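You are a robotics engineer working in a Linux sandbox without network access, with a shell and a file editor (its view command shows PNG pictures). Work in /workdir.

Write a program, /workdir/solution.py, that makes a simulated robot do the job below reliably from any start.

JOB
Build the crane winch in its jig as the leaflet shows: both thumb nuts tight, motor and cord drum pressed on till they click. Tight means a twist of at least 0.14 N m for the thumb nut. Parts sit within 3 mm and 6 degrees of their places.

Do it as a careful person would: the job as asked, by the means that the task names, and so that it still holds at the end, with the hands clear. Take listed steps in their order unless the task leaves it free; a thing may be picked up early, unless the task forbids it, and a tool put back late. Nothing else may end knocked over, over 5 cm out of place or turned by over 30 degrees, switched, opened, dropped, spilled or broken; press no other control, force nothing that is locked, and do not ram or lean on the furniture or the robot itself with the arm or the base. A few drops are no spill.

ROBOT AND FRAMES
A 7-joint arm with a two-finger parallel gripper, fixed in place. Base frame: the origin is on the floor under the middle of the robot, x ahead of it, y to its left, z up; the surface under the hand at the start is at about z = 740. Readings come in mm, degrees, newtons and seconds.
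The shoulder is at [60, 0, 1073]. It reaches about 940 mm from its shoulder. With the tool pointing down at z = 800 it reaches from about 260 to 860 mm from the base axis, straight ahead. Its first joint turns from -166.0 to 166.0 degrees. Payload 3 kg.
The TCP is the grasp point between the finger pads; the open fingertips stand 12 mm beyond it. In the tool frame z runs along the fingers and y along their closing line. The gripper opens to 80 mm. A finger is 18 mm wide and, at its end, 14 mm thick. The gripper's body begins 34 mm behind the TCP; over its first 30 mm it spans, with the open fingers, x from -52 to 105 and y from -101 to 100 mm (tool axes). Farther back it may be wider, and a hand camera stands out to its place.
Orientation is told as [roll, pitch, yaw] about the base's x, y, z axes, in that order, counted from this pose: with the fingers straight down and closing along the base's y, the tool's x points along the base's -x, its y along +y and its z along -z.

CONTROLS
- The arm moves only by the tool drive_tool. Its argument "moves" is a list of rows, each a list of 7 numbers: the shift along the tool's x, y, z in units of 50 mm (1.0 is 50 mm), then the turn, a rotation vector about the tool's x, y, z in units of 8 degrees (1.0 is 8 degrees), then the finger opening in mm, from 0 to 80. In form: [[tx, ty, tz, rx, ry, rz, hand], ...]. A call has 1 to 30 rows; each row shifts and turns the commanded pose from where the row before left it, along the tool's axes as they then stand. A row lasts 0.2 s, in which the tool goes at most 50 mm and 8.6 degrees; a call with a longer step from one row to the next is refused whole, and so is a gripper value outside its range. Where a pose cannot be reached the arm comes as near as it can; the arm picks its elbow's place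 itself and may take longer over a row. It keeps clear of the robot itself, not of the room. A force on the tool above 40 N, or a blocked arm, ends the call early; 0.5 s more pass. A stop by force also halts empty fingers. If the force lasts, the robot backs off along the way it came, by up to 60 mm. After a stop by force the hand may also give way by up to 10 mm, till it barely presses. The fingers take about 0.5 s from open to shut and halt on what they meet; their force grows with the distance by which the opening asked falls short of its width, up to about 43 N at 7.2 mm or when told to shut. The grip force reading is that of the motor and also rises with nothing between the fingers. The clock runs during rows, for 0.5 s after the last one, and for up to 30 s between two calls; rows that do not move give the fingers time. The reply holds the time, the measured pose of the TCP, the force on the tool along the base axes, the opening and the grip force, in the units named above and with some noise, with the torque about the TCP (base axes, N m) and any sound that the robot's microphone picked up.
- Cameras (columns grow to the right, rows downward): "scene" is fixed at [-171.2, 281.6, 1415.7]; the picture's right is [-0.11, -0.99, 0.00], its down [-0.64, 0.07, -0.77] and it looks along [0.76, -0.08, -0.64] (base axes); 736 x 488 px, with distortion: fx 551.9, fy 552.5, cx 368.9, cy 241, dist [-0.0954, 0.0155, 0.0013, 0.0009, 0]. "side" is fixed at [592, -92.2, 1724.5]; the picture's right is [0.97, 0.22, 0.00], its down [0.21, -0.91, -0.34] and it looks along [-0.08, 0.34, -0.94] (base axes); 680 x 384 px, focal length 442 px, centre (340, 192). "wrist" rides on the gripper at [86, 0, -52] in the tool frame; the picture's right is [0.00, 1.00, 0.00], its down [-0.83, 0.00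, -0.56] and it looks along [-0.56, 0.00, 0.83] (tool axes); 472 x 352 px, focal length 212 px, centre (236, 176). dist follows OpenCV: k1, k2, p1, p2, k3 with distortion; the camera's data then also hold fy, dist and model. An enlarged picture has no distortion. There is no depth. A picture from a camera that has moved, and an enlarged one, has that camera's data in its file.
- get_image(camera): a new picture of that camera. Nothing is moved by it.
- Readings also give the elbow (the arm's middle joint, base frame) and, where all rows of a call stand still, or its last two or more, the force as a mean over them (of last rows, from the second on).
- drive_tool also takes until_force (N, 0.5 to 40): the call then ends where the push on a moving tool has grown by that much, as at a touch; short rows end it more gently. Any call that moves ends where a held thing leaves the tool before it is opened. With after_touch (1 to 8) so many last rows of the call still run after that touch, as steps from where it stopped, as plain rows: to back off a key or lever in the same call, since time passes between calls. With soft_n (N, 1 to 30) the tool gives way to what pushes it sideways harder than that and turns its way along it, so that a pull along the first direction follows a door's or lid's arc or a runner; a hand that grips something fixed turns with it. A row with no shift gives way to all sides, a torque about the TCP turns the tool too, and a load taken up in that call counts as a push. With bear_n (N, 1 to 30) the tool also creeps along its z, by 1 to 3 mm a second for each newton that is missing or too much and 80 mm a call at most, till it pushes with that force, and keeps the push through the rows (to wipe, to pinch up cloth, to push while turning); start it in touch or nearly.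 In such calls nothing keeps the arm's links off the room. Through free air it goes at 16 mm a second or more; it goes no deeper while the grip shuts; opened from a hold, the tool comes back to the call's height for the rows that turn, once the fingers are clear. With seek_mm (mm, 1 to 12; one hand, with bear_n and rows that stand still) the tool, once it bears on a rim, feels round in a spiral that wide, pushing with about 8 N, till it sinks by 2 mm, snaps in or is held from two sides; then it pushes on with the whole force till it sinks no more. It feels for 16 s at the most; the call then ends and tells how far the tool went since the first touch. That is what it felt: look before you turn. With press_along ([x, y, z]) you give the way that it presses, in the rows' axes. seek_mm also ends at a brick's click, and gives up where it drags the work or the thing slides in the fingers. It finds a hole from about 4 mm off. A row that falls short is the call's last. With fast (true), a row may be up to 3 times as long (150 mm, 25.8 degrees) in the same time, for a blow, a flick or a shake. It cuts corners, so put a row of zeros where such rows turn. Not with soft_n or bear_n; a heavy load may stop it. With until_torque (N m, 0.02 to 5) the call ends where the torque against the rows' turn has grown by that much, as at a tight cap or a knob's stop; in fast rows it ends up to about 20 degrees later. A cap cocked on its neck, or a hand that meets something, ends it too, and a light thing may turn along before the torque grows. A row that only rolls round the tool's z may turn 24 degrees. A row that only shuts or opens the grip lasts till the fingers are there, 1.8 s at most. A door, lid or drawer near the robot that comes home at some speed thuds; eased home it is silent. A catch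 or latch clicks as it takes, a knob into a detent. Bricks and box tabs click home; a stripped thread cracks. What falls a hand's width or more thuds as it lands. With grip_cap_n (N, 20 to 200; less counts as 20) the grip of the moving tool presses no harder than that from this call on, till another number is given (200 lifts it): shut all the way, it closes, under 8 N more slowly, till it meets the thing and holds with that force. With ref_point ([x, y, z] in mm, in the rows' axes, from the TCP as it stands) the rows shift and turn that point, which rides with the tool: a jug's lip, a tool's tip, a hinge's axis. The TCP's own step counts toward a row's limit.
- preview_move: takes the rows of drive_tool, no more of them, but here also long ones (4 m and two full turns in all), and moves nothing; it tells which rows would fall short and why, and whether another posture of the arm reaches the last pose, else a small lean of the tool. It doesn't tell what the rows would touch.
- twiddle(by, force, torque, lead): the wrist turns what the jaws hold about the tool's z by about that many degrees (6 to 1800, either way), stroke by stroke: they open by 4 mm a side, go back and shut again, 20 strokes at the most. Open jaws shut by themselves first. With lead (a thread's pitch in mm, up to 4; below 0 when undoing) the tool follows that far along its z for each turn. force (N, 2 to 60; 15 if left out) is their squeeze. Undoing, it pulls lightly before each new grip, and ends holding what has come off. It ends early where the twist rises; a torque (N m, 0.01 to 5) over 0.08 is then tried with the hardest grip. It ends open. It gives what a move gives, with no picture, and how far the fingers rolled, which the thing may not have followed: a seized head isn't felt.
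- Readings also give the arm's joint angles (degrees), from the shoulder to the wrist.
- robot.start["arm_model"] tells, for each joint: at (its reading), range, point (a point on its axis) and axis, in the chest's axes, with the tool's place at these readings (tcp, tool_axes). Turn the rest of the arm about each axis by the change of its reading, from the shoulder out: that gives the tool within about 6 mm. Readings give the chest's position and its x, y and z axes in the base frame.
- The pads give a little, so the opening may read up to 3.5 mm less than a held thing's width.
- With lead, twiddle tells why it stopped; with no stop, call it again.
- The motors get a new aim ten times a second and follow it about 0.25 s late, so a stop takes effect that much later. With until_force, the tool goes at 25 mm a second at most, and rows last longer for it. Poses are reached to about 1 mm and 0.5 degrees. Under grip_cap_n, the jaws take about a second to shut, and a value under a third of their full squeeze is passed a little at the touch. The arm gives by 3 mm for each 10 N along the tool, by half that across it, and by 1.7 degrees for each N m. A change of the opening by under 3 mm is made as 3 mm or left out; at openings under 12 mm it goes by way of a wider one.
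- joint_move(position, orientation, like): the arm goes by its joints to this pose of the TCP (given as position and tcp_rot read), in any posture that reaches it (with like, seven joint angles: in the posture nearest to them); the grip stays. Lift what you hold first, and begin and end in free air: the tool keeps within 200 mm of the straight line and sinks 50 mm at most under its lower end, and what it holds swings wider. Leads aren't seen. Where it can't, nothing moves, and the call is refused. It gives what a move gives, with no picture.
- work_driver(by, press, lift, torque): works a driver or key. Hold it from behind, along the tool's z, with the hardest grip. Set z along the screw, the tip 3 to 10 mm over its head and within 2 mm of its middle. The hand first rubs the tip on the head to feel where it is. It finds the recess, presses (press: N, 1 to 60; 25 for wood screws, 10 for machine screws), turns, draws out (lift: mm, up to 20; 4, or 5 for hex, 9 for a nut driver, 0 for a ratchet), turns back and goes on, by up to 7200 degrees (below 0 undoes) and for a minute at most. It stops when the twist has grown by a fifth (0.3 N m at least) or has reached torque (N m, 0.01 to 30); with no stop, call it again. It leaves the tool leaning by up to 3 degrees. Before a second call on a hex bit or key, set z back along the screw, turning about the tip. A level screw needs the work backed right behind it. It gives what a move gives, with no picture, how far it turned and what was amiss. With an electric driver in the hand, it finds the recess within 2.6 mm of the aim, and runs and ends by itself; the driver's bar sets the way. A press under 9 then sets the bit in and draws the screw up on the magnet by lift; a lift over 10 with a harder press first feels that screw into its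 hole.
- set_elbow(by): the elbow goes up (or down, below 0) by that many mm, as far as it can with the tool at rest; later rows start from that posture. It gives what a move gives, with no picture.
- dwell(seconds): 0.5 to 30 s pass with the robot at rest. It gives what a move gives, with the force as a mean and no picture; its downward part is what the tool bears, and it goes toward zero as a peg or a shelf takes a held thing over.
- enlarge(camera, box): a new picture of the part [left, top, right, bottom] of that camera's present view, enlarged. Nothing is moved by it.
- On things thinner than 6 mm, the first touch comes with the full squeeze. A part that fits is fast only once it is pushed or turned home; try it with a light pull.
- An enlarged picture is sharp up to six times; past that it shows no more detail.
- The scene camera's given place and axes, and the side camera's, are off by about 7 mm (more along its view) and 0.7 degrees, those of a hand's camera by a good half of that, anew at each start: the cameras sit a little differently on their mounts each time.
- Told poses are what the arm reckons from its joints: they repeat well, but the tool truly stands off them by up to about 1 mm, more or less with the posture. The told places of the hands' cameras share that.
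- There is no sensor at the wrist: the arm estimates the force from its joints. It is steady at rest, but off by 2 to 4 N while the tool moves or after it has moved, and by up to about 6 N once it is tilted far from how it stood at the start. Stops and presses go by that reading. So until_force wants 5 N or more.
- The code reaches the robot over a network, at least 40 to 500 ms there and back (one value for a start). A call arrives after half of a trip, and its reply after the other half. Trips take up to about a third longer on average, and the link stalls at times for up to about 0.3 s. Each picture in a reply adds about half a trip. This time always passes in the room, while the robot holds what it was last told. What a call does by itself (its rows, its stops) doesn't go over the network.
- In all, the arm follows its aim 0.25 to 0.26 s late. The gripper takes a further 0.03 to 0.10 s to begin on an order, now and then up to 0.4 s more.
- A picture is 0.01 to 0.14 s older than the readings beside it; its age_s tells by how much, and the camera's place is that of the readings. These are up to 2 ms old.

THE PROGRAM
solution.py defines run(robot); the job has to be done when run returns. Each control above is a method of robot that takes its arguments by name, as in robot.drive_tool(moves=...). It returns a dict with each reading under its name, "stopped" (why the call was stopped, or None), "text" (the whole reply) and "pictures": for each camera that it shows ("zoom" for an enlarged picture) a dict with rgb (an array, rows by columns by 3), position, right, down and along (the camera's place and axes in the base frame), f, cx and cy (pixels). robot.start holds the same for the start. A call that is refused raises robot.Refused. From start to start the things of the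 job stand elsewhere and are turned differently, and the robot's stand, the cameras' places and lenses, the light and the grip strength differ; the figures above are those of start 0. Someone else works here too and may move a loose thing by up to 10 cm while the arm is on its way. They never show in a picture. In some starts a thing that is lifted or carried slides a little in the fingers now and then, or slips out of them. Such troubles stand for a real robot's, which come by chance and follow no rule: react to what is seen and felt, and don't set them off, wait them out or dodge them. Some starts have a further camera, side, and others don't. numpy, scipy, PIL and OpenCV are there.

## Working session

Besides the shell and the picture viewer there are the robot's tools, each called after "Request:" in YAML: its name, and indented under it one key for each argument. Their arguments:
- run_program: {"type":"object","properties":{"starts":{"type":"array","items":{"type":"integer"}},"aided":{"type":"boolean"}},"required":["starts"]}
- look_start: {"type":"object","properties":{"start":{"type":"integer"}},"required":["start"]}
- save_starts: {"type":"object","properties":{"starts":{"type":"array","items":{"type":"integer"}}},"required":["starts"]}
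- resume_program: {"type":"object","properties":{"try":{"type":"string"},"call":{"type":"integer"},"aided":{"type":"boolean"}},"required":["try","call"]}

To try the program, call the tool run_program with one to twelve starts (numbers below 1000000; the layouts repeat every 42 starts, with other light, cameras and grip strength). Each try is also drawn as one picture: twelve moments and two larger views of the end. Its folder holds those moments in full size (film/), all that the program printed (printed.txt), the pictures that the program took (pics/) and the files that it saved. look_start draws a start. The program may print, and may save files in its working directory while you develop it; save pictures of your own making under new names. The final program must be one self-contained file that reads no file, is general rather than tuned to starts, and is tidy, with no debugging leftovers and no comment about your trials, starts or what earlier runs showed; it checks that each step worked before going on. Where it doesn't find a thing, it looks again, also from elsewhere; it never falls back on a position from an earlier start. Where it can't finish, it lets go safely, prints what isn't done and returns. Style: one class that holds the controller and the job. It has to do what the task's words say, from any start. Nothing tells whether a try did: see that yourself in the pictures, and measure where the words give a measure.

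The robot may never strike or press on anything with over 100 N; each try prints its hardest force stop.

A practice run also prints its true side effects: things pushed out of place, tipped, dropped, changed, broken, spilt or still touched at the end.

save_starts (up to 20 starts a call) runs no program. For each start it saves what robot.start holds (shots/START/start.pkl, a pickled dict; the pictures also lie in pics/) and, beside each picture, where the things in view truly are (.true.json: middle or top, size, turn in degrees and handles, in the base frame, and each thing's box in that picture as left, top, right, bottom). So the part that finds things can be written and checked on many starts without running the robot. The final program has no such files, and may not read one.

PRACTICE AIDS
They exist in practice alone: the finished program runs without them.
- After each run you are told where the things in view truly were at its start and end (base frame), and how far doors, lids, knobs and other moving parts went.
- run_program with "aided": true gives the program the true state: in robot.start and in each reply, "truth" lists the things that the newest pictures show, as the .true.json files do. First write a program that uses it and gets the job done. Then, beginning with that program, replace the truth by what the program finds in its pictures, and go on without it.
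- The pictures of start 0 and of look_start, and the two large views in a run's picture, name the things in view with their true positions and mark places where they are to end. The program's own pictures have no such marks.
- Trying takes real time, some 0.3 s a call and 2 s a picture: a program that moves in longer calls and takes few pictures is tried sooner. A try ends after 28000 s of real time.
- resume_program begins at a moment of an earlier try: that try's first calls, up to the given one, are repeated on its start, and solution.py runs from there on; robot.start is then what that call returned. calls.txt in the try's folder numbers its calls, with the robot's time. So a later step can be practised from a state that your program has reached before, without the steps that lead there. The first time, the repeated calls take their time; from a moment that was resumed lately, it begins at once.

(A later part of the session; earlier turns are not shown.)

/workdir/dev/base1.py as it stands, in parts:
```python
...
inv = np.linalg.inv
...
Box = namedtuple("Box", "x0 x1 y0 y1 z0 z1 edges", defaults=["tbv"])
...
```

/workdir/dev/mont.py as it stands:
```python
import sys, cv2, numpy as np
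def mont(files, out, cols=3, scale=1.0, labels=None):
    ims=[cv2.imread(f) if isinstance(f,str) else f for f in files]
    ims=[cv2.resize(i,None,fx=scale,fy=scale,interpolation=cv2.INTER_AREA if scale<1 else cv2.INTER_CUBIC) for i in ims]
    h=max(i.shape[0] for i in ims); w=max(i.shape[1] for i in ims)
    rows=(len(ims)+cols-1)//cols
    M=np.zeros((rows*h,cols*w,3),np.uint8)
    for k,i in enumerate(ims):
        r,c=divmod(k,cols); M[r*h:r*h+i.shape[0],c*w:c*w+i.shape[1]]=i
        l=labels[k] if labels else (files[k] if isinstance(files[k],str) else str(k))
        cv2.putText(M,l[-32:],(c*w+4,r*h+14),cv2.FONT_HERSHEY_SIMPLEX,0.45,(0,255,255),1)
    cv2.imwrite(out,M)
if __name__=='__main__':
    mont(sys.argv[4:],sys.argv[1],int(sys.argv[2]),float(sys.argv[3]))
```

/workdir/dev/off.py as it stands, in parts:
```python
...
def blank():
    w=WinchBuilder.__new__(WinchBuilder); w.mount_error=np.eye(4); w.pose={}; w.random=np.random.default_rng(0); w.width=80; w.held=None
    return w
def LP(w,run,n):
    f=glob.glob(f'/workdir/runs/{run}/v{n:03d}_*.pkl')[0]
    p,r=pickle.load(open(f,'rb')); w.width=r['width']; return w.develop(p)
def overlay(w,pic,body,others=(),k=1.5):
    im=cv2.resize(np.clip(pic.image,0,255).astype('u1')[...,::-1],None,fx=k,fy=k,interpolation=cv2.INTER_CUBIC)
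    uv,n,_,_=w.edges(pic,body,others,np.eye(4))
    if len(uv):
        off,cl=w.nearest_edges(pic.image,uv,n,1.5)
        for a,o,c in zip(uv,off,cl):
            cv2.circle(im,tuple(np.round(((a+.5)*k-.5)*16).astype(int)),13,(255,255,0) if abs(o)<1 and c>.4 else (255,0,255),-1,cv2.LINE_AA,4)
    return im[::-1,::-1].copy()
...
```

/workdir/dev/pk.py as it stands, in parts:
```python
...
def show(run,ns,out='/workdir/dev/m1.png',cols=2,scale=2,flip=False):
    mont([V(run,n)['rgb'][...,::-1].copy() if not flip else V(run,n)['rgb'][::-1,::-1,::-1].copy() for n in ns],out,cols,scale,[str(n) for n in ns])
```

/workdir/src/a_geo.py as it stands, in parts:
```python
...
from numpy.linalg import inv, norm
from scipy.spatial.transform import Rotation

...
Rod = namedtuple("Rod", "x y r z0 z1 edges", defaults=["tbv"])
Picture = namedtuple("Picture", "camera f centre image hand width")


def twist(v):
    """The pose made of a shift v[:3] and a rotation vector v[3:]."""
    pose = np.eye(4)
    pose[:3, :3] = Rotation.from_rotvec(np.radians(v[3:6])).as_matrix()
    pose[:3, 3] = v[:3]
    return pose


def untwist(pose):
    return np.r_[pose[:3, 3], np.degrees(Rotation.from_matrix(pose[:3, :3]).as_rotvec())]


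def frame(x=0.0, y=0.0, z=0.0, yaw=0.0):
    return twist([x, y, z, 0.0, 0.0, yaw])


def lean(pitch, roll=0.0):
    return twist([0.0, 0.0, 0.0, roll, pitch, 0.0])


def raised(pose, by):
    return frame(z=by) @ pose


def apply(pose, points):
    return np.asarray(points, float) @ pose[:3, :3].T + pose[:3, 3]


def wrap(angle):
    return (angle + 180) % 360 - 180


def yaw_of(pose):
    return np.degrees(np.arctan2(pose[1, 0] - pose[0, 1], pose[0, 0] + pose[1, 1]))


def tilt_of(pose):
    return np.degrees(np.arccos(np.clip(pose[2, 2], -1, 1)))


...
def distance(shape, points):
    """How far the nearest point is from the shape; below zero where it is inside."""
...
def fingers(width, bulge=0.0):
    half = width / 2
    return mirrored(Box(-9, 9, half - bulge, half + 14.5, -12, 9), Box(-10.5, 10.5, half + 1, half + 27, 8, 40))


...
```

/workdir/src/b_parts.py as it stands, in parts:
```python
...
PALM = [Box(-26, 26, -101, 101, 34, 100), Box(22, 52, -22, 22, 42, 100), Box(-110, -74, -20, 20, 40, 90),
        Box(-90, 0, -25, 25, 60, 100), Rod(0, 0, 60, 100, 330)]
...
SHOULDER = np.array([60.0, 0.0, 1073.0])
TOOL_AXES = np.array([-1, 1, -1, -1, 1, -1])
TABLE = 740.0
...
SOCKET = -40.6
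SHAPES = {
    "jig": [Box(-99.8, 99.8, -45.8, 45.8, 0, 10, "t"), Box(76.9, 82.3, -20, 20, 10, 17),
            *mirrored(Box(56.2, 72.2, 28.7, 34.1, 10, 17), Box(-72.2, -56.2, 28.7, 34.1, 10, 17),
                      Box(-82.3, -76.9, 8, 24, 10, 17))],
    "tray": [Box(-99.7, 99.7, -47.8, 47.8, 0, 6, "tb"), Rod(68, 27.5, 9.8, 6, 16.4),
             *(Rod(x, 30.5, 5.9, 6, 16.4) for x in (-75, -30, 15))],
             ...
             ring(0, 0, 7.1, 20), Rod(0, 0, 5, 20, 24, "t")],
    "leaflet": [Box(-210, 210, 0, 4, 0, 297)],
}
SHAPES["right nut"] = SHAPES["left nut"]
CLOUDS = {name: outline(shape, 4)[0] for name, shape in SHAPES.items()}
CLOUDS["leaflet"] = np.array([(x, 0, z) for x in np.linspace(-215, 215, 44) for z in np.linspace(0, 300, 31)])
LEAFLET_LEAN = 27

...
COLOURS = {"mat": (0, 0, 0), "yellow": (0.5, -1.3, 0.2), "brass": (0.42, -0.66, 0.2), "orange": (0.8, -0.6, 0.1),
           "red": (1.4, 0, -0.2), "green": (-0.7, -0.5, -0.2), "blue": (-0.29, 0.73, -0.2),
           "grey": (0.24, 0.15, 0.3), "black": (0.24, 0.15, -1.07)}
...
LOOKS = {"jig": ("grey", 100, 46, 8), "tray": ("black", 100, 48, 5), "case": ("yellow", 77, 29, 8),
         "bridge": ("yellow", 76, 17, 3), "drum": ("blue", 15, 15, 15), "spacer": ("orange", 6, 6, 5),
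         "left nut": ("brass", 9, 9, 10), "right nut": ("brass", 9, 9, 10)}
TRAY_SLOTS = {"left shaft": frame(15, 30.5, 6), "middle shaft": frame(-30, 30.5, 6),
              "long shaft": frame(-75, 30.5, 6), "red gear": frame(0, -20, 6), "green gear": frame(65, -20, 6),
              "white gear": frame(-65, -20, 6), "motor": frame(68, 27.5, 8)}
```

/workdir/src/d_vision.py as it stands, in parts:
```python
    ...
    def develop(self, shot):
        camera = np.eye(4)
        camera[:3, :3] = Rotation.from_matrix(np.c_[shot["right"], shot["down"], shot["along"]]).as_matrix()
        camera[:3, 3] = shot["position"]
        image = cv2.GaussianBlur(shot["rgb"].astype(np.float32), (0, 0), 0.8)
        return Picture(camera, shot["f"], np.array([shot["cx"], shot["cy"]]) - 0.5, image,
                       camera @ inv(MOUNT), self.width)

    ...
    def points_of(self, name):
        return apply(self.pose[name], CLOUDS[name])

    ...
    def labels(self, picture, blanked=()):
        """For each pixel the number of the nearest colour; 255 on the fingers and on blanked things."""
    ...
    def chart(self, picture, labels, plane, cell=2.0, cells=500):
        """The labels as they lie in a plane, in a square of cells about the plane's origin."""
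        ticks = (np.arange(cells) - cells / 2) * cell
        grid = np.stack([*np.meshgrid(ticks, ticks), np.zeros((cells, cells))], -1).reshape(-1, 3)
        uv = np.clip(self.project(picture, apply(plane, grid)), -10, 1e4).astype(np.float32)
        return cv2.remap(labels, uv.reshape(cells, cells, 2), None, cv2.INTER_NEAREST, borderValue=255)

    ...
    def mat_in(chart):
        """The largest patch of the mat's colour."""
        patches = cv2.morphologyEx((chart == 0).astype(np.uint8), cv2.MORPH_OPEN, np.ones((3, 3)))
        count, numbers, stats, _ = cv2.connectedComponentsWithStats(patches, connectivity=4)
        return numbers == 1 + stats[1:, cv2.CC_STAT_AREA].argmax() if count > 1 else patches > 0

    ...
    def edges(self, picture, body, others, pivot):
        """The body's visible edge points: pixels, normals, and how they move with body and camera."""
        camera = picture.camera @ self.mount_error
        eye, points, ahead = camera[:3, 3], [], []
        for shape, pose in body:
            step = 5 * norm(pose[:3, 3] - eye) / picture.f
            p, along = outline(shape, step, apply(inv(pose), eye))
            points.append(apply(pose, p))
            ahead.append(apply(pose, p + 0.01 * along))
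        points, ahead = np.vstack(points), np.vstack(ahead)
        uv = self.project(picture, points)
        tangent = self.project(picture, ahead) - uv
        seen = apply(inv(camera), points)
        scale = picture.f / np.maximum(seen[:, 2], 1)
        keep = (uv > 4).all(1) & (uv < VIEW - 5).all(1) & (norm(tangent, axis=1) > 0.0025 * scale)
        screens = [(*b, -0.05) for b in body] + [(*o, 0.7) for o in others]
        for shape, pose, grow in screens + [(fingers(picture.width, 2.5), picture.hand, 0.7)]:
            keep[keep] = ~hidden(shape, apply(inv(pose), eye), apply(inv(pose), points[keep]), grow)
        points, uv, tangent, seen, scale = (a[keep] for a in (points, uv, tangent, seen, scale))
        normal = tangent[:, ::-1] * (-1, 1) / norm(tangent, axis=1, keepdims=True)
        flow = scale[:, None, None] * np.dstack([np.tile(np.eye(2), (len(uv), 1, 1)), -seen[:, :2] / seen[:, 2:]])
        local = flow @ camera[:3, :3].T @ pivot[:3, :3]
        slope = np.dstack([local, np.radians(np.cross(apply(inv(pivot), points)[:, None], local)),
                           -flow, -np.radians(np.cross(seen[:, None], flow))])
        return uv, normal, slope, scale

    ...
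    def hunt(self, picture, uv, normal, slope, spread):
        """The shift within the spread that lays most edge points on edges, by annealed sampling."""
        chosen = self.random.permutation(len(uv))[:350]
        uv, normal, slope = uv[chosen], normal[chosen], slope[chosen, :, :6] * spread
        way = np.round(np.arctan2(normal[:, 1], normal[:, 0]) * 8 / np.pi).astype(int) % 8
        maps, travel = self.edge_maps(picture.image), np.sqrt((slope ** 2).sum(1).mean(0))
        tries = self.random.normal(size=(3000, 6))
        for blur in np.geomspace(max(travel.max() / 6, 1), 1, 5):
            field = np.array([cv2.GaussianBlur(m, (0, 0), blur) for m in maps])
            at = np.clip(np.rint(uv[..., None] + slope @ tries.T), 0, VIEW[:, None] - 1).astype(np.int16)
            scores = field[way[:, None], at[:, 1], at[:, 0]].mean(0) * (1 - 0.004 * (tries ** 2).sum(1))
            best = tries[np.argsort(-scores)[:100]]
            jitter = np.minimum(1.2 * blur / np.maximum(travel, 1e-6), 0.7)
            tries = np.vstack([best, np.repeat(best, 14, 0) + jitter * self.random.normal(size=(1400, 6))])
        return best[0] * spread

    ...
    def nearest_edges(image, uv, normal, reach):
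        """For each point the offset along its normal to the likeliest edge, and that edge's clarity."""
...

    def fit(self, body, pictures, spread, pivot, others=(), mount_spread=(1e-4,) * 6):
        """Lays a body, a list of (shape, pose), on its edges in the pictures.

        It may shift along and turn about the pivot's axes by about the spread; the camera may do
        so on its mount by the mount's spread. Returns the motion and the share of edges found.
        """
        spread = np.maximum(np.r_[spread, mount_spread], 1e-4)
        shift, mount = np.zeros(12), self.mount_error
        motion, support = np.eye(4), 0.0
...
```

```bash
cd /workdir/dev && cat > t2.py <<'EOF'
from off import *
TR={1:(719,-289,-93),4:(803,393,-50),6:(849,353,-38),14:(714,428,-33),15:(761,472,-48),19:(345,777,-3)}
JJ={0:(596.6,197.9,-45),2:(594.6,271.2,-45),3:(283,510,0),4:(599.4,202.2,-45),6:(628.6,238.5,-45),11:(698.6,159.8,-45),14:(594.4,201.7,-45),15:(665.3,207.4,-45),17:(562.2,309.3,-45),19:(331.6,517.4,0)}
ims=[]
for s,j in JJ.items():
    w=blank(); ps=[LP(w,f'008_start{s}',n) for n in (1,2,3)]
    w.floor=frame(j[0],j[1],740,j[2])
    mat=np.zeros((500,500),bool)
    for p in ps[2:]:
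        mat|=w.mat_in(w.chart(p,w.labels(p),w.floor))
    ch=w.chart(p,w.labels(p),w.floor)
    # end of mat in each column where grey follows
    top=499-mat[::-1].argmax(0); cols=np.nonzero(mat.any(0))[0]
    pts=np.array([(2*c-500,2*top[c]-499) for c in cols if top[c]<490 and (ch[top[c]+1:top[c]+8,c]!=255).all()])
    pts=pts[(pts[:,1]>60)&(pts[:,1]<290)]
    best=max(((np.abs(pts[:,1]-np.tan(a)*pts[:,0]-b)<3).sum(),a,b) for a in np.radians(np.arange(-20,20.1,.5)) for b in np.arange(60,290,2.))
    n,a,b=best; inl=pts[np.abs(pts[:,1]-np.tan(a)*pts[:,0]-b)<3]
    xm=(inl[:,0].min()+inl[:,0].max())/2
    L=w.floor@frame(xm,b+np.tan(a)*xm,0,np.degrees(a))@lean(0,-25)
    body=[([Box(-210,210,0,.1,0,297)],L)]
    M,q=w.fit(body,ps,(15,3,0,4,0,1),L); L=M@L
    R=inv(w.floor)@L
    print(s,n,round(np.degrees(a),1),b,inl[:,0].min(),inl[:,0].max(),np.round(untwist(R),1),round(q,2),np.round(apply(inv(L@lean(0,tilt_of(L))),[*TR[s][:2],740])) if s in TR else '')
    ims.append(overlay(w,ps[2],[(body[0][0],L)],k=1))
mont(ims[:8],'m1.png',4,0.9)
EOF
python t2.py
```

```text
0 166 1.5 182.0 -124 384 [ 86.8 188.3  -1.9 -26.9  -0.3   1.8] 0.9 
2 168 2.0 188.0 -278 204 [-27.8 196.   -4.2 -24.5  -0.3   2.4] 0.64 
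3 117 -2.0 190.0 -168 246 [ 45.4 183.6   2.3 -29.4   0.5  -2.2] 0.73 
4 166 -5.0 186.0 -138 200 [ 15.5 190.2  -2.6 -28.6   1.2  -4.9] 0.77 [-14.  88.   3.]
6 184 7.0 128.0 -126 262 [ 83.2 143.   -2.2 -28.5  -1.8   6.5] 0.92 [ 3. 94.  2.]
11 133 6.5 132.0 -108 300 [ 92.9 150.7  -3.7 -28.5  -1.8   5.5] 0.91 
14 196 12.0 160.0 -264 146 [-54.7 151.2  -1.3 -30.1  -3.2  11.6] 0.91 [-1. 96.  1.]
15 121 -3.0 152.0 -238 6 [-114.   164.3   -3.   -23.9    0.8   -2.3] 0.54 [-9. 90.  3.]
17 109 2.0 140.0 -104 112 [-17.5 148.   -4.  -23.1  -0.5   1.6] 0.53 
19 169 -2.5 166.0 -188 152 [-11.3 175.9  -4.4 -26.7   0.7  -1.9] 0.62 [22. 84.  4.]
```

View /workdir/dev/m1.png

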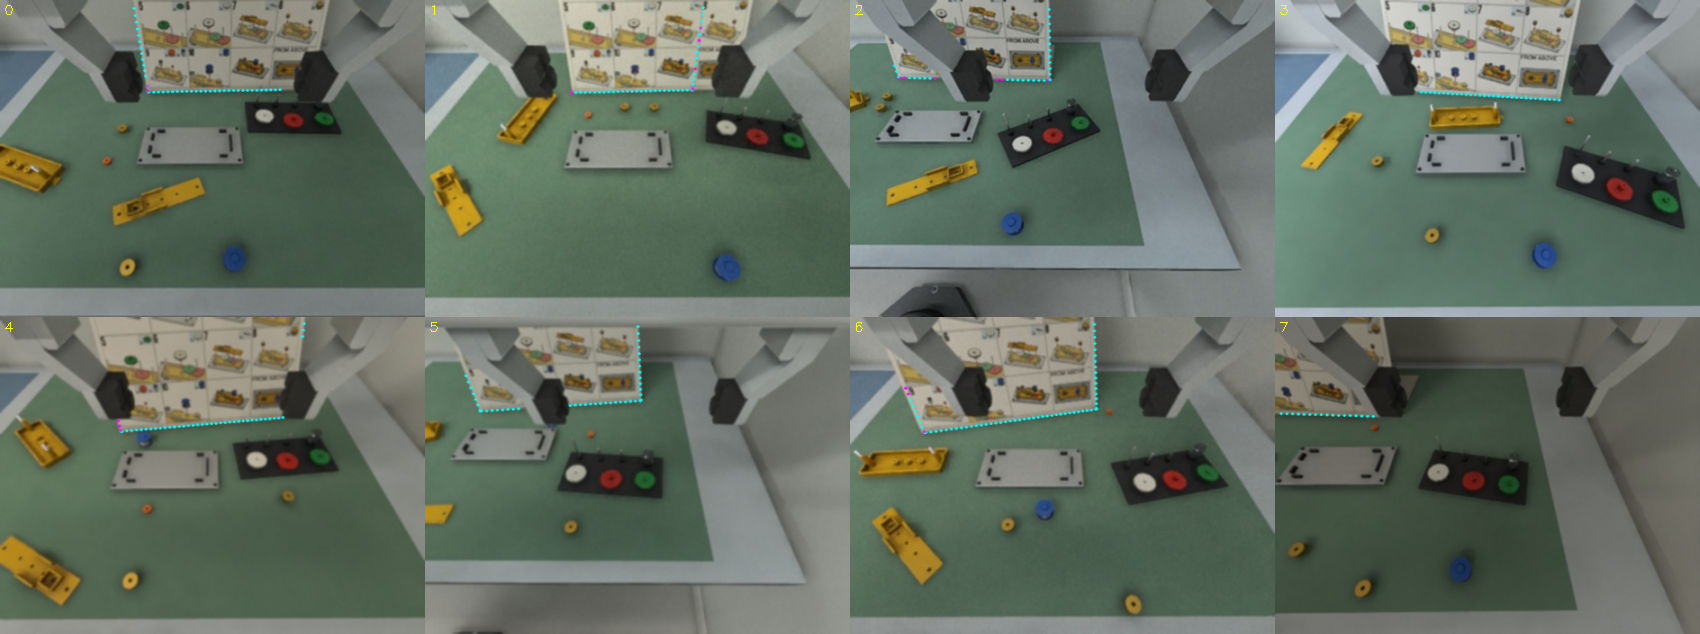

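```bash
cd /workdir/src && python - <<'EOF'
import re
s=open('d_vision.py').read()
a=s.index('    def fit(self'); 
s=s[:a]+'''    def fit(self, body, pictures, spread, pivot, others=()):
        """Lays a body, a list of (shape, pose), on its edges in the pictures.

        It may shift along and turn about the pivot's axes by about the spread.
        Returns the motion and the share of its edges that were found.
        """
        spread = np.maximum(spread, 1e-4)
        shift, motion, support = np.zeros(6), np.eye(4), 0.0
        for reach in (None, 3, 3, 2, 1.5):
            moved = [(shape, motion @ pose) for shape, pose in body]
            views = [(p, *self.edges(p, moved, others, motion @ pivot)) for p in pictures]
            views = [view for view in views if len(view[1]) >= 12]
            if not views:
                return np.eye(4), 0.0
            if reach is None:
                shift = self.hunt(*views[-1][:4], spread)
            else:
                rows = [(np.einsum("ni,nij->nj", normal, slope), min(1, 30 / len(uv)) / (0.09 + (0.12 * scale) ** 2),
                         *self.nearest_edges(p.image, uv, normal, reach)) for p, uv, normal, slope, scale in views]
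                slope, trust, offset, clarity = map(np.concatenate, zip(*rows))
                step = np.zeros(6)
                for _ in range(6):
                    agree = clarity / (1 + ((offset - slope @ step) / (0.5 * reach)) ** 2) ** 2
                    weighted = slope.T * trust * agree
                    step = np.linalg.solve(weighted @ slope + np.diag(spread ** -2),
                                           weighted @ offset - shift / spread ** 2)
                shift = shift + step
                support = float((clarity * (np.abs(offset - slope @ step) < 1)).mean())
            motion = pivot @ twist(shift) @ inv(pivot)
        return motion, support

'''
s=s.replace('''        slope = np.dstack([local, np.radians(np.cross(apply(inv(pivot), points)[:, None], local)),
                           -flow, -np.radians(np.cross(seen[:, None], flow))])
''','''        slope = np.dstack([local, np.radians(np.cross(apply(inv(pivot), points)[:, None], local))])
''').replace('slope[chosen, :, :6] * spread','slope[chosen] * spread').replace("how they move with body and camera","how they move with the pivot")
open('d_vision.py','w').write(s)
s=open('a_geo.py').read()
s=s.replace('from scipy.spatial','from scipy.optimize import least_squares\nfrom scipy.spatial')
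s=s.replace('''Picture = namedtuple("Picture", "camera f centre image hand width")
''','''Picture = namedtuple("Picture", "camera f centre image hand width")
Grip = namedtuple("Grip", "x tip yaws width cost", defaults=[0])
''')
open('a_geo.py','w').write(s)
s=open('b_parts.py').read()
s=s.replace('''    "leaflet": [Box(-210, 210, 0, 4, 0, 297)],
''','').replace('''CLOUDS["leaflet"] = np.array([(x, 0, z) for x in np.linspace(-215, 215, 44) for z in np.linspace(0, 300, 31)])
LEAFLET_LEAN = 27''','LEAFLET_SLOPE = np.tan(np.radians(28))')
s=s.rstrip()+'''

# The steps in the leaflet's order: each part's seat in the case (the case's is in the jig),
# and how far above its seat it first meets something.
SEATS = {"case": (frame(0, 0, 10), 7), "left shaft": (frame(-20, 0, 3.2), 8.6),
         "middle shaft": (frame(4, 0, 3.2), 8.6), "long shaft": (frame(30, 0, 3.2), 8.6),
         "red gear": (frame(30, 0, 11.8), 49.4), "green gear": (frame(4, 0, 11.8), 26.4),
         "white gear": (frame(-20, 0, 11.8), 26.4), "bridge": (frame(0, 0, 32.7), 28.5),
         "left nut": (frame(-67, 0, 35.7), 10.1), "right nut": (frame(67, 0, 35.7), 10.1),
         "motor": (frame(SOCKET, 0, 27.7), 18), "spacer": (frame(30, 0, 35.7), 25.5),
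         "drum": (frame(30, 0, 43.7), 17.5)}
KEYED = ("case", "bridge", "motor")

# Grips: where along the part, the fingertips' height over its foot, the hand's yaws, the width held.
ANY_YAW = range(0, 360, 15)
GRIPS = {"case": [Grip(0, 4, (0, 180), 56), Grip(-67, 17, ANY_YAW, 11.2, 8), Grip(67, 17, ANY_YAW, 11.2, 8)],
         "left shaft": [Grip(0, 22, ANY_YAW, 4)], "middle shaft": [Grip(0, 22, ANY_YAW, 4)],
         "long shaft": [Grip(0, 40, ANY_YAW, 4)], "red gear": [Grip(0, 10, ANY_YAW, 9)],
         "green gear": [Grip(0, 7, ANY_YAW, 35)], "white gear": [Grip(0, 14, ANY_YAW, 35)],
         "bridge": [Grip(-7, 2.5, (0, 180), 34.2), Grip(SOCKET, 5, (90, 270), 25, 8)],
         "left nut": [Grip(0, 7, ANY_YAW, 19.7)], "right nut": [Grip(0, 7, ANY_YAW, 19.7)],
         "motor": [Grip(0, 21, (0, 180), 15.2)], "spacer": [Grip(0, 2, ANY_YAW, 14)],
         "drum": [Grip(0, 2, ANY_YAW, 30)]}


class Trouble(Exception):
    """A step cannot be finished."""


'''
open('b_parts.py','w').write(s)
EOF
cat > c_arm.py <<'EOF'
class WinchBuilder:
    def __init__(self, robot):
        self.robot = robot
        self.random = np.random.default_rng(0)
        self.mount_error = np.eye(4)
        self.floor = frame(z=TABLE)
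        self.leaflet = np.zeros((0, 3))
        self.pose = {}
        self.on_tray = list(TRAY_SLOTS)
        self.built = []
        self.held = None
        self.in_hand = np.eye(4)
        self.opening = 80.0
        self.read(robot.start)

    # ------------------------------------------------------------------ the arm

    def read(self, reply):
        self.reply = reply
        self.hand = frame(*reply["position"])
        self.hand[:3, :3] = Rotation.from_euler("xyz", reply["tcp_rot"], degrees=True).as_matrix()
        self.width = reply["width"]
        self.force = np.array(reply["force"], float)
        return reply

    @staticmethod
    def azimuth(hand):
        return np.degrees(np.arctan2(hand[1, 3] - SHOULDER[1], hand[0, 3] - SHOULDER[0]))

    def wrist(self, hand):
        """The last joint's angle from the middle of its range."""
        return wrap(self.azimuth(hand) - yaw_of(hand) + 45)

    def strain(self, hand):
        """The cost of a pose for the arm: small where it is easy, infinite where it is out of reach."""
        flange = apply(hand, (0, 0, 207)) - SHOULDER
        out = flange - hand[:3, 2] * (flange @ hand[:3, 2])
        stretch, turn = norm(flange - 88 * out / norm(out)), abs(self.wrist(hand))
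        if stretch > 710 or turn > 142 or np.hypot(*flange[:2]) < 215:
            return np.inf
        return (max(stretch - 675, 0) / 15) ** 2 + (max(turn - 110, 0) / 20) ** 2

    def line(self, start, goal, step):
        """Poses from start to goal, turning the way that keeps the wrist within its range."""
        turn = wrap(self.azimuth(goal) - self.azimuth(start)) - self.wrist(goal) + self.wrist(start)
        first, last = (untwist(frame(yaw=-yaw_of(start) - t) @ p)[3:] for t, p in ((0, start), (turn, goal)))
        shift = goal[:3, 3] - start[:3, 3]
        count = int(max(1, np.ceil(norm(shift) / step), np.ceil((abs(turn) + norm(last - first)) / 8)))
        return [frame(*(start[:3, 3] + k * shift), yaw_of(start) + k * turn)
                @ twist([0, 0, 0, *(first + k * (last - first))]) for k in np.arange(1, count + 1) / count]

    def drive(self, *goals, step=40.0, rest=3, **options):
        """Goes through the goals in straight lines. Tells whether it got through without a stop."""
        poses = [self.hand]
        for goal in goals:
            poses += self.line(poses[-1], goal, step) + [goal]
        poses += poses[-1:] * rest
        rows = [[*map(float, untwist(inv(a) @ b) * TOOL_AXES / (50, 50, 50, 8, 8, 8)), float(self.opening)]
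                for a, b in zip(poses, poses[1:])]
        for k in range(0, len(rows), 30):
            if self.read(self.robot.drive_tool(moves=rows[k:k + 30], **options))["stopped"]:
                return False
        return True

    def settle(self, goal, within):
        """Creeps to a nearby goal in spite of the joints' friction."""
        for _ in range(5):
            if norm(goal[:3, 3] - self.hand[:3, 3]) < within and norm(untwist(inv(goal) @ self.hand)[3:]) < 0.5:
                return
            self.drive(goal, step=3, rest=2)

    def set_fingers(self, opening):
        self.opening = float(np.clip(opening, 0, 80))
        self.drive(rest=4)

    # ------------------------------------------------------------------ keeping clear of things

    def obstacles(self, *but):
        names = [name for name in self.pose if name != self.held and name not in but]
        return np.vstack([self.leaflet, *map(self.points_of, names)])

    def clearance(self, hand, opening, points):
        """The gap between the hand and the points, or between its body and the table."""
        near = points[norm(points[:, :2] - hand[:2, 3], axis=1) < 170 + 5 * tilt_of(hand)]
        corners = [c for box in PALM[:3] for c in product(box[0:2], box[2:4], box[4:5])]
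        return min(distance(PALM + fingers(opening), apply(inv(hand), near)),
                   apply(hand, corners)[:, 2].min() - self.floor[2, 3])

    def travel(self, goal):
        """Goes up, across and down, no higher than it takes to pass over everything."""
        points = self.obstacles()
        opening = self.width if self.held else max(self.width, self.opening)

        def clear(hand):
            load = distance(SHAPES[self.held], apply(inv(hand @ self.in_hand), points)) if self.held else np.inf
            return min(self.clearance(hand, opening, points), load) > 9

        height = max(self.hand[2, 3], goal[2, 3])
        route = [raised(self.hand, height - self.hand[2, 3]), raised(goal, height - goal[2, 3])]
        for _ in range(20):
            if all(map(clear, self.line(*route, 15))):
                break
            route = [raised(pose, 10) for pose in route]
        ends = [self.hand, *route, goal]
        goals = [b for a, b in zip(ends, ends[1:]) if norm(a - b) > 1e-6]
        arrived = self.drive(*goals, step=25 if self.held else 40)
        if arrived and norm(goal[:3, 3] - self.hand[:3, 3]) > 2:
            arrived = self.drive(goal, step=20)
        return arrived and norm(goal[:3, 3] - self.hand[:3, 3]) < 10

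EOF
cat > e_survey.py <<'EOF'
    # ------------------------------------------------------------------ finding things

    def overview(self, x, y=-215, yaw=90):
        """A wide picture from high over the near side of the mat."""
        view = self.floor @ frame(x, y, 270, yaw) @ lean(8)
        while self.strain(view) == np.inf and y < 0:
            y += 20
            view = self.floor @ frame(x, y, 270, yaw) @ lean(8)
        self.travel(view)
        return self.picture()

    def find_jig(self):
        """Finds the mat in the scene picture, then the jig on it; the jig gives the floor's frame."""
        scene = self.develop(self.robot.start["pictures"]["scene"])._replace(width=None)
        rows, columns = np.nonzero(self.mat_in(self.chart(scene, self.labels(scene), self.floor, 10, 300)))
        middle = frame(10 * columns.mean() - 1500, 10 * rows.mean() - 1500) if len(rows) else frame(600)
        for aside in (0, 25, -25, 50, -50, 80, -80):
            heading = self.azimuth(middle) + aside
            self.floor = frame(*SHOULDER[:2], TABLE, heading) @ frame(570, yaw=-90)
            picture = self.overview(0, -190)
            for _, pose in self.spots("jig", picture):
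                if abs(wrap(yaw_of(pose) - yaw_of(self.floor))) > 90:
                    pose = pose @ frame(yaw=180)
                motion, support = self.fit([(SHAPES["jig"], pose)], [picture], (6, 6, 0, 0, 0, 3), pose)
                if support > 0.5:
                    self.floor = self.pose["jig"] = motion @ pose
                    return
        raise Trouble("the jig was not found")

    def find_leaflet(self, pictures):
        """Finds the line at which the leaflet stands on the mat, and notes its leaning face."""
        charts = [self.chart(picture, self.labels(picture), self.floor) for picture in pictures]
        mat = np.any([self.mat_in(chart) for chart in charts], axis=0)
        paper = np.any([chart == list(COLOURS).index("grey") for chart in charts], axis=0) & ~mat
        rows, columns = np.nonzero(mat[:-3] & paper[3:])
        x, y = 2.0 * columns - 500, 2.0 * rows - 497
        lines = product(np.linspace(-0.4, 0.4, 81), range(70, 290, 2))
        slope, start = max(lines, key=lambda line: (np.abs(y - line[0] * x - line[1]) < 3).sum())
        x = np.arange(-400, 400, 10)
        behind = np.clip((slope * x + start + 520) / 2, 0, 499).astype(int)
        x = x[~cv2.erode(np.uint8(mat), np.ones((5, 9)))[behind, (x + 500) // 2].astype(bool)]
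        face = [(a, slope * a + start + z * LEAFLET_SLOPE, z) for a in x for z in range(0, 280, 10)]
        self.leaflet = apply(self.floor, np.reshape(face, (-1, 3)))

    def take_stock(self, pictures, names):
        """Notes the rough places of those loose things that the pictures show."""
        for name in names:
            blanked = [n for n in self.pose if n in ("jig", "tray", *self.on_tray, *self.built) and name != "tray"]
            spots = sorted((s for p in pictures for s in self.spots(name, p, blanked)), key=lambda s: -s[0])
            twin = {"left nut": "right nut", "right nut": "left nut"}.get(name)
            if twin in self.pose:
                spots = [s for s in spots if norm(s[1][:2, 3] - self.pose[twin][:2, 3]) > 18]
            if spots and spots[0][0] > 1.4:
                self.note(name, spots[0][1])

    def note(self, name, pose):
        if name == "tray" and abs(wrap(yaw_of(pose) - yaw_of(self.floor))) > 90:
            pose = pose @ frame(yaw=180)
        self.pose[name] = pose
        if name == "tray":
            self.pose.update({part: pose @ TRAY_SLOTS[part] for part in self.on_tray})

    def calibrate(self):
        """Feels the jig's height, then works out from views of it how the camera sits on its mount."""
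        self.opening = 20
        self.travel(self.floor @ frame(0, 0, 45, 90))
        self.drive(self.floor @ frame(0, 0, 28, 90), step=6)
        if not self.touch(self.floor @ frame(0, 0, 12, 90)):
            raise Trouble("the jig was not felt where it was seen")
        level = self.hand[2, 3] - 22
        self.opening = 80
        self.drive(raised(self.hand, 40))
        sights = []
        for yaw, pitch in ((0, 15), (45, 0), (90, 10), (135, 0), (180, 15)):
            self.travel(self.floor @ frame(yaw=yaw) @ frame(10 + 2 * pitch, 0, 115) @ lean(pitch))
            picture = self.picture(self.points_of("jig"))
            motion, support = self.fit([(SHAPES["jig"], self.floor)], [picture], (6, 6, 5, 0.6, 0.6, 1), self.floor)
            if support > 0.5:
                sights.append((picture.camera, motion @ self.floor))
        if len(sights) < 3:
            raise Trouble("the jig could not be measured")
        marks = np.array(list(product((-80, 80), (-80, 80), (10,))))

        def misses(v):
            jig = frame(v[6], v[7], level, v[8])
            gaps = [apply(camera @ twist(v) @ inv(camera) @ seen, marks) - apply(jig, marks) for camera, seen in sights]
            return np.r_[np.ravel(gaps), v[:3] / 10, v[3:6]]

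        v = least_squares(misses, np.r_[np.zeros(6), self.floor[:2, 3], yaw_of(self.floor)], loss="soft_l1").x
        self.mount_error = twist(v)
        self.floor = self.pose["jig"] = frame(v[6], v[7], level, v[8])

    def survey(self):
        self.find_jig()
        pictures = [self.overview(x) for x in (-170, 190)]
        self.find_leaflet(pictures)
        self.calibrate()
        self.find_leaflet(pictures)
        self.take_stock(pictures, [name for name in LOOKS if name != "jig"])

    def touch(self, goal, force=6.0, step=1.0):
        """Goes slowly toward the goal. Tells whether it met something."""
        return not self.drive(goal, step=step, rest=1, until_force=force)

EOF
cat > ../dev/hooks.py <<'EOF'


# ======================= DEV HOOKS =======================
import pickle, glob, time
np.set_printoptions(suppress=True, linewidth=200)
LOGF = open('log.txt', 'w')
NCALL = [0]
NFIT = [0]
def log(*a):
    print(*a, file=LOGF, flush=True)
def R(x, n=1): return np.round(np.asarray(x, float), n).tolist()
class Spy:
    def __init__(s, robot): s._r = robot; s.start = robot.start; s.Refused = robot.Refused; s.w = None
    def __getattr__(s, k):
        f = getattr(s._r, k)
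        def g(**kw):
            NCALL[0] += 1
            r = f(**kw)
            if 'position' in r:
                o = {a: b for a, b in kw.items() if a != 'moves'}
                p = apply(inv(s.w.floor), r['position'])
                extra = {a: b for a, b in r.items() if a not in ('stopped','text','t','position','tcp_rot','force','torque','width','gripper_force','joint angles','elbow','chest position','chest axes','pictures','truth')}
                log(f"#{NCALL[0]} t{r['t']:.0f} {k[:5]} n{len(kw.get('moves', []))}", o or '', 'p', R(p, 2), R(np.array(r['tcp_rot']) - [0, 0, yaw_of(s.w.floor)]), 'F', r['force'], 'w', r['width'], 'j3/7', r['joint angles'][2], r['joint angles'][6], r['stopped'] or '', extra or '')
                if k != 'drive_tool' or kw.get('bear_n'): log('    TEXT', ' | '.join(l for l in r['text'].split('\n') if not l.startswith(('t:','position','tcp_rot','force','width','gripper','joint','elbow','chest'))))
            return r
        return g
def overlay(w, pic, body, others=(), k=1.0):
    im = np.clip(pic.image, 0, 255).astype('u1')[..., ::-1].copy()
    uv, n, _, _ = w.edges(pic, body, others, np.eye(4))
    if len(uv):
        off, cl = w.nearest_edges(pic.image, uv, n, 1.5)
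        for a, o, c in zip(uv, off, cl):
            cv2.circle(im, tuple(np.round(a * 16).astype(int)), 10, (255, 255, 0) if abs(o) < 1 and c > .4 else (255, 0, 255), -1, cv2.LINE_AA, 4)
    return im[::-1, ::-1].copy()
_fit = WinchBuilder.fit
def fit(self, body, pictures, spread, pivot, others=()):
    motion, support = _fit(self, body, pictures, spread, pivot, others)
    NFIT[0] += 1
    nm = '+'.join(next((k for k, v in SHAPES.items() if v is s), '?') for s, _ in body)[:40]
    P = inv(self.floor) @ motion @ body[0][1]
    log(f'   fit{NFIT[0]} {nm} q={support:.2f} d', R(untwist(inv(pivot) @ motion @ pivot), 2), 'at', R(P[:3, 3], 2), R(yaw_of(P)), 'tilt', R(tilt_of(P)))
    cv2.imwrite(f'f{NFIT[0]:03d}.jpg', overlay(self, pictures[-1], [(s, motion @ p) for s, p in body], others))
    pickle.dump(dict(body=[([(type(x).__name__, *x) for x in s], p) for s, p in body], others=[([(type(x).__name__, *x) for x in s], p) for s, p in others],
        pictures=[tuple(p._replace(image=cv2.imencode('.png', np.clip(p.image + .5, 0, 255).astype('u1'))[1])) for p in pictures], spread=spread, pivot=pivot, mount=self.mount_error, motion=motion, floor=self.floor), open(f'f{NFIT[0]:03d}.pkl', 'wb'))
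    return motion, support
WinchBuilder.fit = fit
def save(w, tag):
    pickle.dump({k: v for k, v in w.__dict__.items() if k not in ('robot', 'reply')}, open(f'state_{tag.replace(" ", "_")}.pkl', 'wb'))
    log(f'=== STATE {tag} after call {NCALL[0]}')
def make(robot, state=None):
    spy = Spy(robot); w = WinchBuilder(spy); spy.w = w
    if state:
        w.__dict__.update(pickle.load(open(glob.glob('/workdir/runs/' + state)[0], 'rb'))); w.read(robot.start)
    return w
EOF
cat > ../dev/mk.sh <<'EOF'
#!/bin/bash
# usage: mk.sh exp.py  -> solution.py = sources + hooks + experiment ; mk.sh final -> sources only
cd /workdir
if [ "$1" = final ]; then cat src/[a-z]_*.py > solution.py; else cat src/[a-z]_*.py dev/hooks.py $1 > solution.py; fi
python -m pyflakes solution.py 2>/dev/null | grep -v 'redefinition\|imported but' ; python -m py_compile solution.py
EOF
chmod +x ../dev/mk.sh; cat > ../dev/x.py <<'EOF'
def run(robot):
    w=make(robot)
    w.survey()
    log('mount',R(untwist(w.mount_error),2),'floor',R(untwist(w.floor),2))
    for k,v in w.pose.items(): log(k,R(v[:3,3]),R(yaw_of(v)))
    save(w,'survey')
EOF
cd .. && dev/mk.sh dev/x.py
```

```text
(no output)
```

Request:
run_program:
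  starts: [7]

```text
start 7: the program ran to its end; ended at 41 s after 20 calls; force stops 0; side effects: none; picture: runs/009_start7/film.png
truly, at the start (base frame, mm): winch case middle [85.0, 537.0, 763.0], turned -27.0 degrees; long shaft middle [493.0, 589.0, 775.0], turned -168.0 degrees; short shaft middle [537.0, 598.0, 763.0], turned -168.0 degrees; short shaft middle [581.0, 608.0, 763.0], turned -168.0 degrees; red gear middle [577.0, 556.0, 756.0], turned -168.0 degrees; green gear middle [641.0, 569.0, 756.0], turned -168.0 degrees; white gear middle [514.0, 542.0, 756.0], turned -168.0 degrees; bridge plate middle [91.0, 356.0, 746.0], turned 17.0 degrees; spacer middle [261.0, 286.0, 744.0], turned 25.0 degrees; thumb nut middle [397.0, 415.0, 747.0], turned -114.0 degrees; thumb nut middle [387.0, 294.0, 747.0], turned -129.0 degrees; winch motor middle [634.0, 616.0, 766.0], turned 12.0 degrees; cord drum middle [303.0, 378.0, 752.0], turned -99.0 degrees; centre column middle [-200.0, 517.0, 801.0], turned 0.0 degrees; top knob middle [-215.0, 362.0, 755.0], turned 0.0 degrees; collar middle [-205.0, 432.0, 744.0], turned 180.0 degrees
truly, at the end (base frame, mm): winch case middle [85.0, 537.0, 763.0], turned -27.0 degrees; long shaft middle [493.0, 589.0, 775.0], turned -168.0 degrees; short shaft middle [537.0, 598.0, 763.0], turned -168.0 degrees; short shaft middle [581.0, 608.0, 763.0], turned -168.0 degrees; red gear middle [577.0, 556.0, 756.0], turned -168.0 degrees; green gear middle [641.0, 569.0, 756.0], turned -168.0 degrees; white gear middle [514.0, 542.0, 756.0], turned -168.0 degrees; bridge plate middle [91.0, 356.0, 746.0], turned 17.0 degrees; spacer middle [261.0, 286.0, 744.0], turned 25.0 degrees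; thumb nut middle [397.0, 415.0, 747.0], turned -114.0 degrees; thumb nut middle [387.0, 294.0, 747.0], turned -129.0 degrees; winch motor middle [634.0, 616.0, 766.0], turned 12.0 degrees; cord drum middle [303.0, 378.0, 752.0], turned -99.0 degrees; leaflet middle [219.0, 773.0, 873.0], turned -1.0 degrees; gear stand middle [573.0, 575.0, 749.0], turned 12.0 degrees
```

```bash
cd /workdir && cat runs/009_start7/log.txt | cut -c1-220; head -8 runs/009_start7/calls.txt | cut -c1-150
```

```text
#1 t4 drive n15  p [-0.34, -189.5, 269.9] [-0.1, 8.2, 89.9] F [0.3, -1.2, 0.8] w 80.0 j3/7 -4.0 1.4  {'mean force': [0.39, -1.16, 0.76], "joints allow a turn about the tool's z of": [140.0, -260.0]}
   fit1 jig q=0.75 d [-0.11, 0.83, 0.0, 0.0, -0.0, -0.71] at [-2.49, 16.68, 0.0] 27.3 tilt 0.0
#3 t8 drive n10  p [-169.26, -215.59, 269.3] [0.0, 7.8, 90.2] F [0.5, -1.1, 0.6] w 80.0 j3/7 -0.7 -15.0  {'mean force': [0.33, -1.05, 0.45], "joints allow a turn about the tool's z of": [160.0, -250.0]}
#5 t12 drive n15  p [189.26, -215.5, 270.2] [0.0, 7.8, 90.2] F [0.1, -0.2, 0.4] w 80.0 j3/7 -21.2 -52.4  {'mean force': [0.63, -0.28, 0.39], "joints allow a turn about the tool's z of": [170.0, -150.0]}
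#7 t16 drive n19  p [1.08, 0.37, 44.8] [-0.1, 0.3, 89.7] F [1.9, -1.3, 1.2] w 20.4 j3/7 -8.1 -32.7  {'mean force': [1.65, -0.93, 0.78], "joints allow a turn about the tool's z of": [180.0, -220.0]}
#8 t18 drive n7  p [-0.32, 0.15, 27.7] [0.2, -0.1, 90.2] F [-0.6, -0.6, 1.3] w 20.4 j3/7 -6.9 -33.7  {'mean force': [-0.6, -0.51, 1.36], "joints allow a turn about the tool's z of": [180.0, -220.0]}
#9 t21 drive n18 {'until_force': 6.0} p [0.18, 0.46, 22.5] [0.0, -0.1, 90.2] F [0.7, -0.8, 0.7] w 20.4 j3/7 -6.9 -33.5 stopped in row 10: the force on the tool changed by as much as was asked; the commanded pose now lies
#10 t22 drive n5  p [-0.51, -0.45, 62.0] [0.1, 0.1, 90.2] F [1.5, -0.9, 0.9] w 80.0 j3/7 -7.6 -32.6  {'mean force': [1.08, -1.19, 1.21], "joints allow a turn about the tool's z of": [180.0, -220.0]}
#11 t27 drive n21  p [40.18, 0.52, 115.0] [0.1, 14.9, -0.2] F [-0.7, -0.2, 1.1] w 80.0 j3/7 -19.5 38.2  {'mean force': [-0.75, -0.27, 1.0], "joints allow a turn about the tool's z of": [90.0, -300.0]}
   fit2 jig q=0.84 d [-2.23, -3.63, 3.13, 0.08, -0.15, 0.48] at [-2.23, -3.63, 3.13] 0.5 tilt 0.2
#13 t30 drive n12  p [7.31, 7.04, 115.1] [0.1, -0.1, 45.0] F [1.2, -0.8, 1.1] w 80.0 j3/7 -15.6 9.9  {'mean force': [0.78, -1.01, 0.96], "joints allow a turn about the tool's z of": [140.0, -260.0]}
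   fit3 jig q=0.87 d [-1.96, -3.88, 3.49, 0.28, 0.18, 0.6] at [-1.96, -3.88, 3.49] 0.6 tilt 0.3
#15 t34 drive n13  p [-0.46, 30.25, 115.0] [0.0, 10.2, 90.1] F [1.4, -0.5, 0.2] w 80.0 j3/7 -10.0 -25.5  {'mean force': [1.35, -0.52, 0.12], "joints allow a turn about the tool's z of": [170.0, -210.0]}
   fit4 jig q=0.86 d [-1.15, -1.96, 3.06, 0.26, 0.05, 0.53] at [-1.15, -1.96, 3.06] 0.5 tilt 0.3
#17 t37 drive n11  p [-6.69, 6.88, 115.1] [0.0, 0.1, 135.1] F [-0.1, -0.8, -0.4] w 80.0 j3/7 -0.8 -71.4  {'mean force': [-0.19, -0.85, -0.24], "joints allow a turn about the tool's z of": [230.0, -170.0]}
   fit5 jig q=0.86 d [-1.18, -1.79, 3.54, 0.09, -0.03, 0.52] at [-1.18, -1.79, 3.54] 0.5 tilt 0.1
#19 t41 drive n14  p [-40.31, -0.5, 115.0] [-0.2, 15.0, 179.8] F [0.5, -1.4, -0.2] w 80.0 j3/7 -2.1 -88.1  {'mean force': [0.51, -1.39, -0.21], "joints allow a turn about the tool's z of": [260.0, -130.0]}
   fit6 jig q=0.87 d [-3.56, -0.1, 3.31, -0.1, 0.01, 0.56] at [-3.56, -0.1, 3.31] 0.6 tilt 0.1
mount [1.98, -0.96, 2.6, 0.11, -0.08, -0.06] floor [329.85, 517.26, 740.5, 0.0, 0.0, -0.1]
jig [329.9, 517.3, 740.5] -0.1
tray [569.9, 572.8, 740.5] 11.9
left shaft [578.3, 605.8, 746.5] 11.9
middle shaft [534.3, 596.5, 746.5] 11.9
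long shaft [490.3, 587.2, 746.5] 11.9
red gear [574.1, 553.3, 746.5] 11.9
green gear [637.7, 566.7, 746.5] 11.9
white gear [510.5, 539.9, 746.5] 11.9
motor [630.8, 613.8, 748.5] 11.9
case [87.9, 535.7, 740.5] 151.9
bridge [91.6, 357.7, 740.5] 15.9
drum [305.6, 379.3, 740.5] -0.1
spacer [261.5, 287.4, 740.5] -0.1
left nut [395.7, 413.1, 740.5] -0.1
right nut [387.5, 297.2, 740.5] -0.1
=== STATE survey after call 20
1 3.8 s drive_tool
2 4.0 s enlarge
3 7.8 s drive_tool
4 7.9 s enlarge
5 11.5 s drive_tool
6 11.6 s enlarge
7 16.3 s drive_tool
8 18.3 s drive_tool
```

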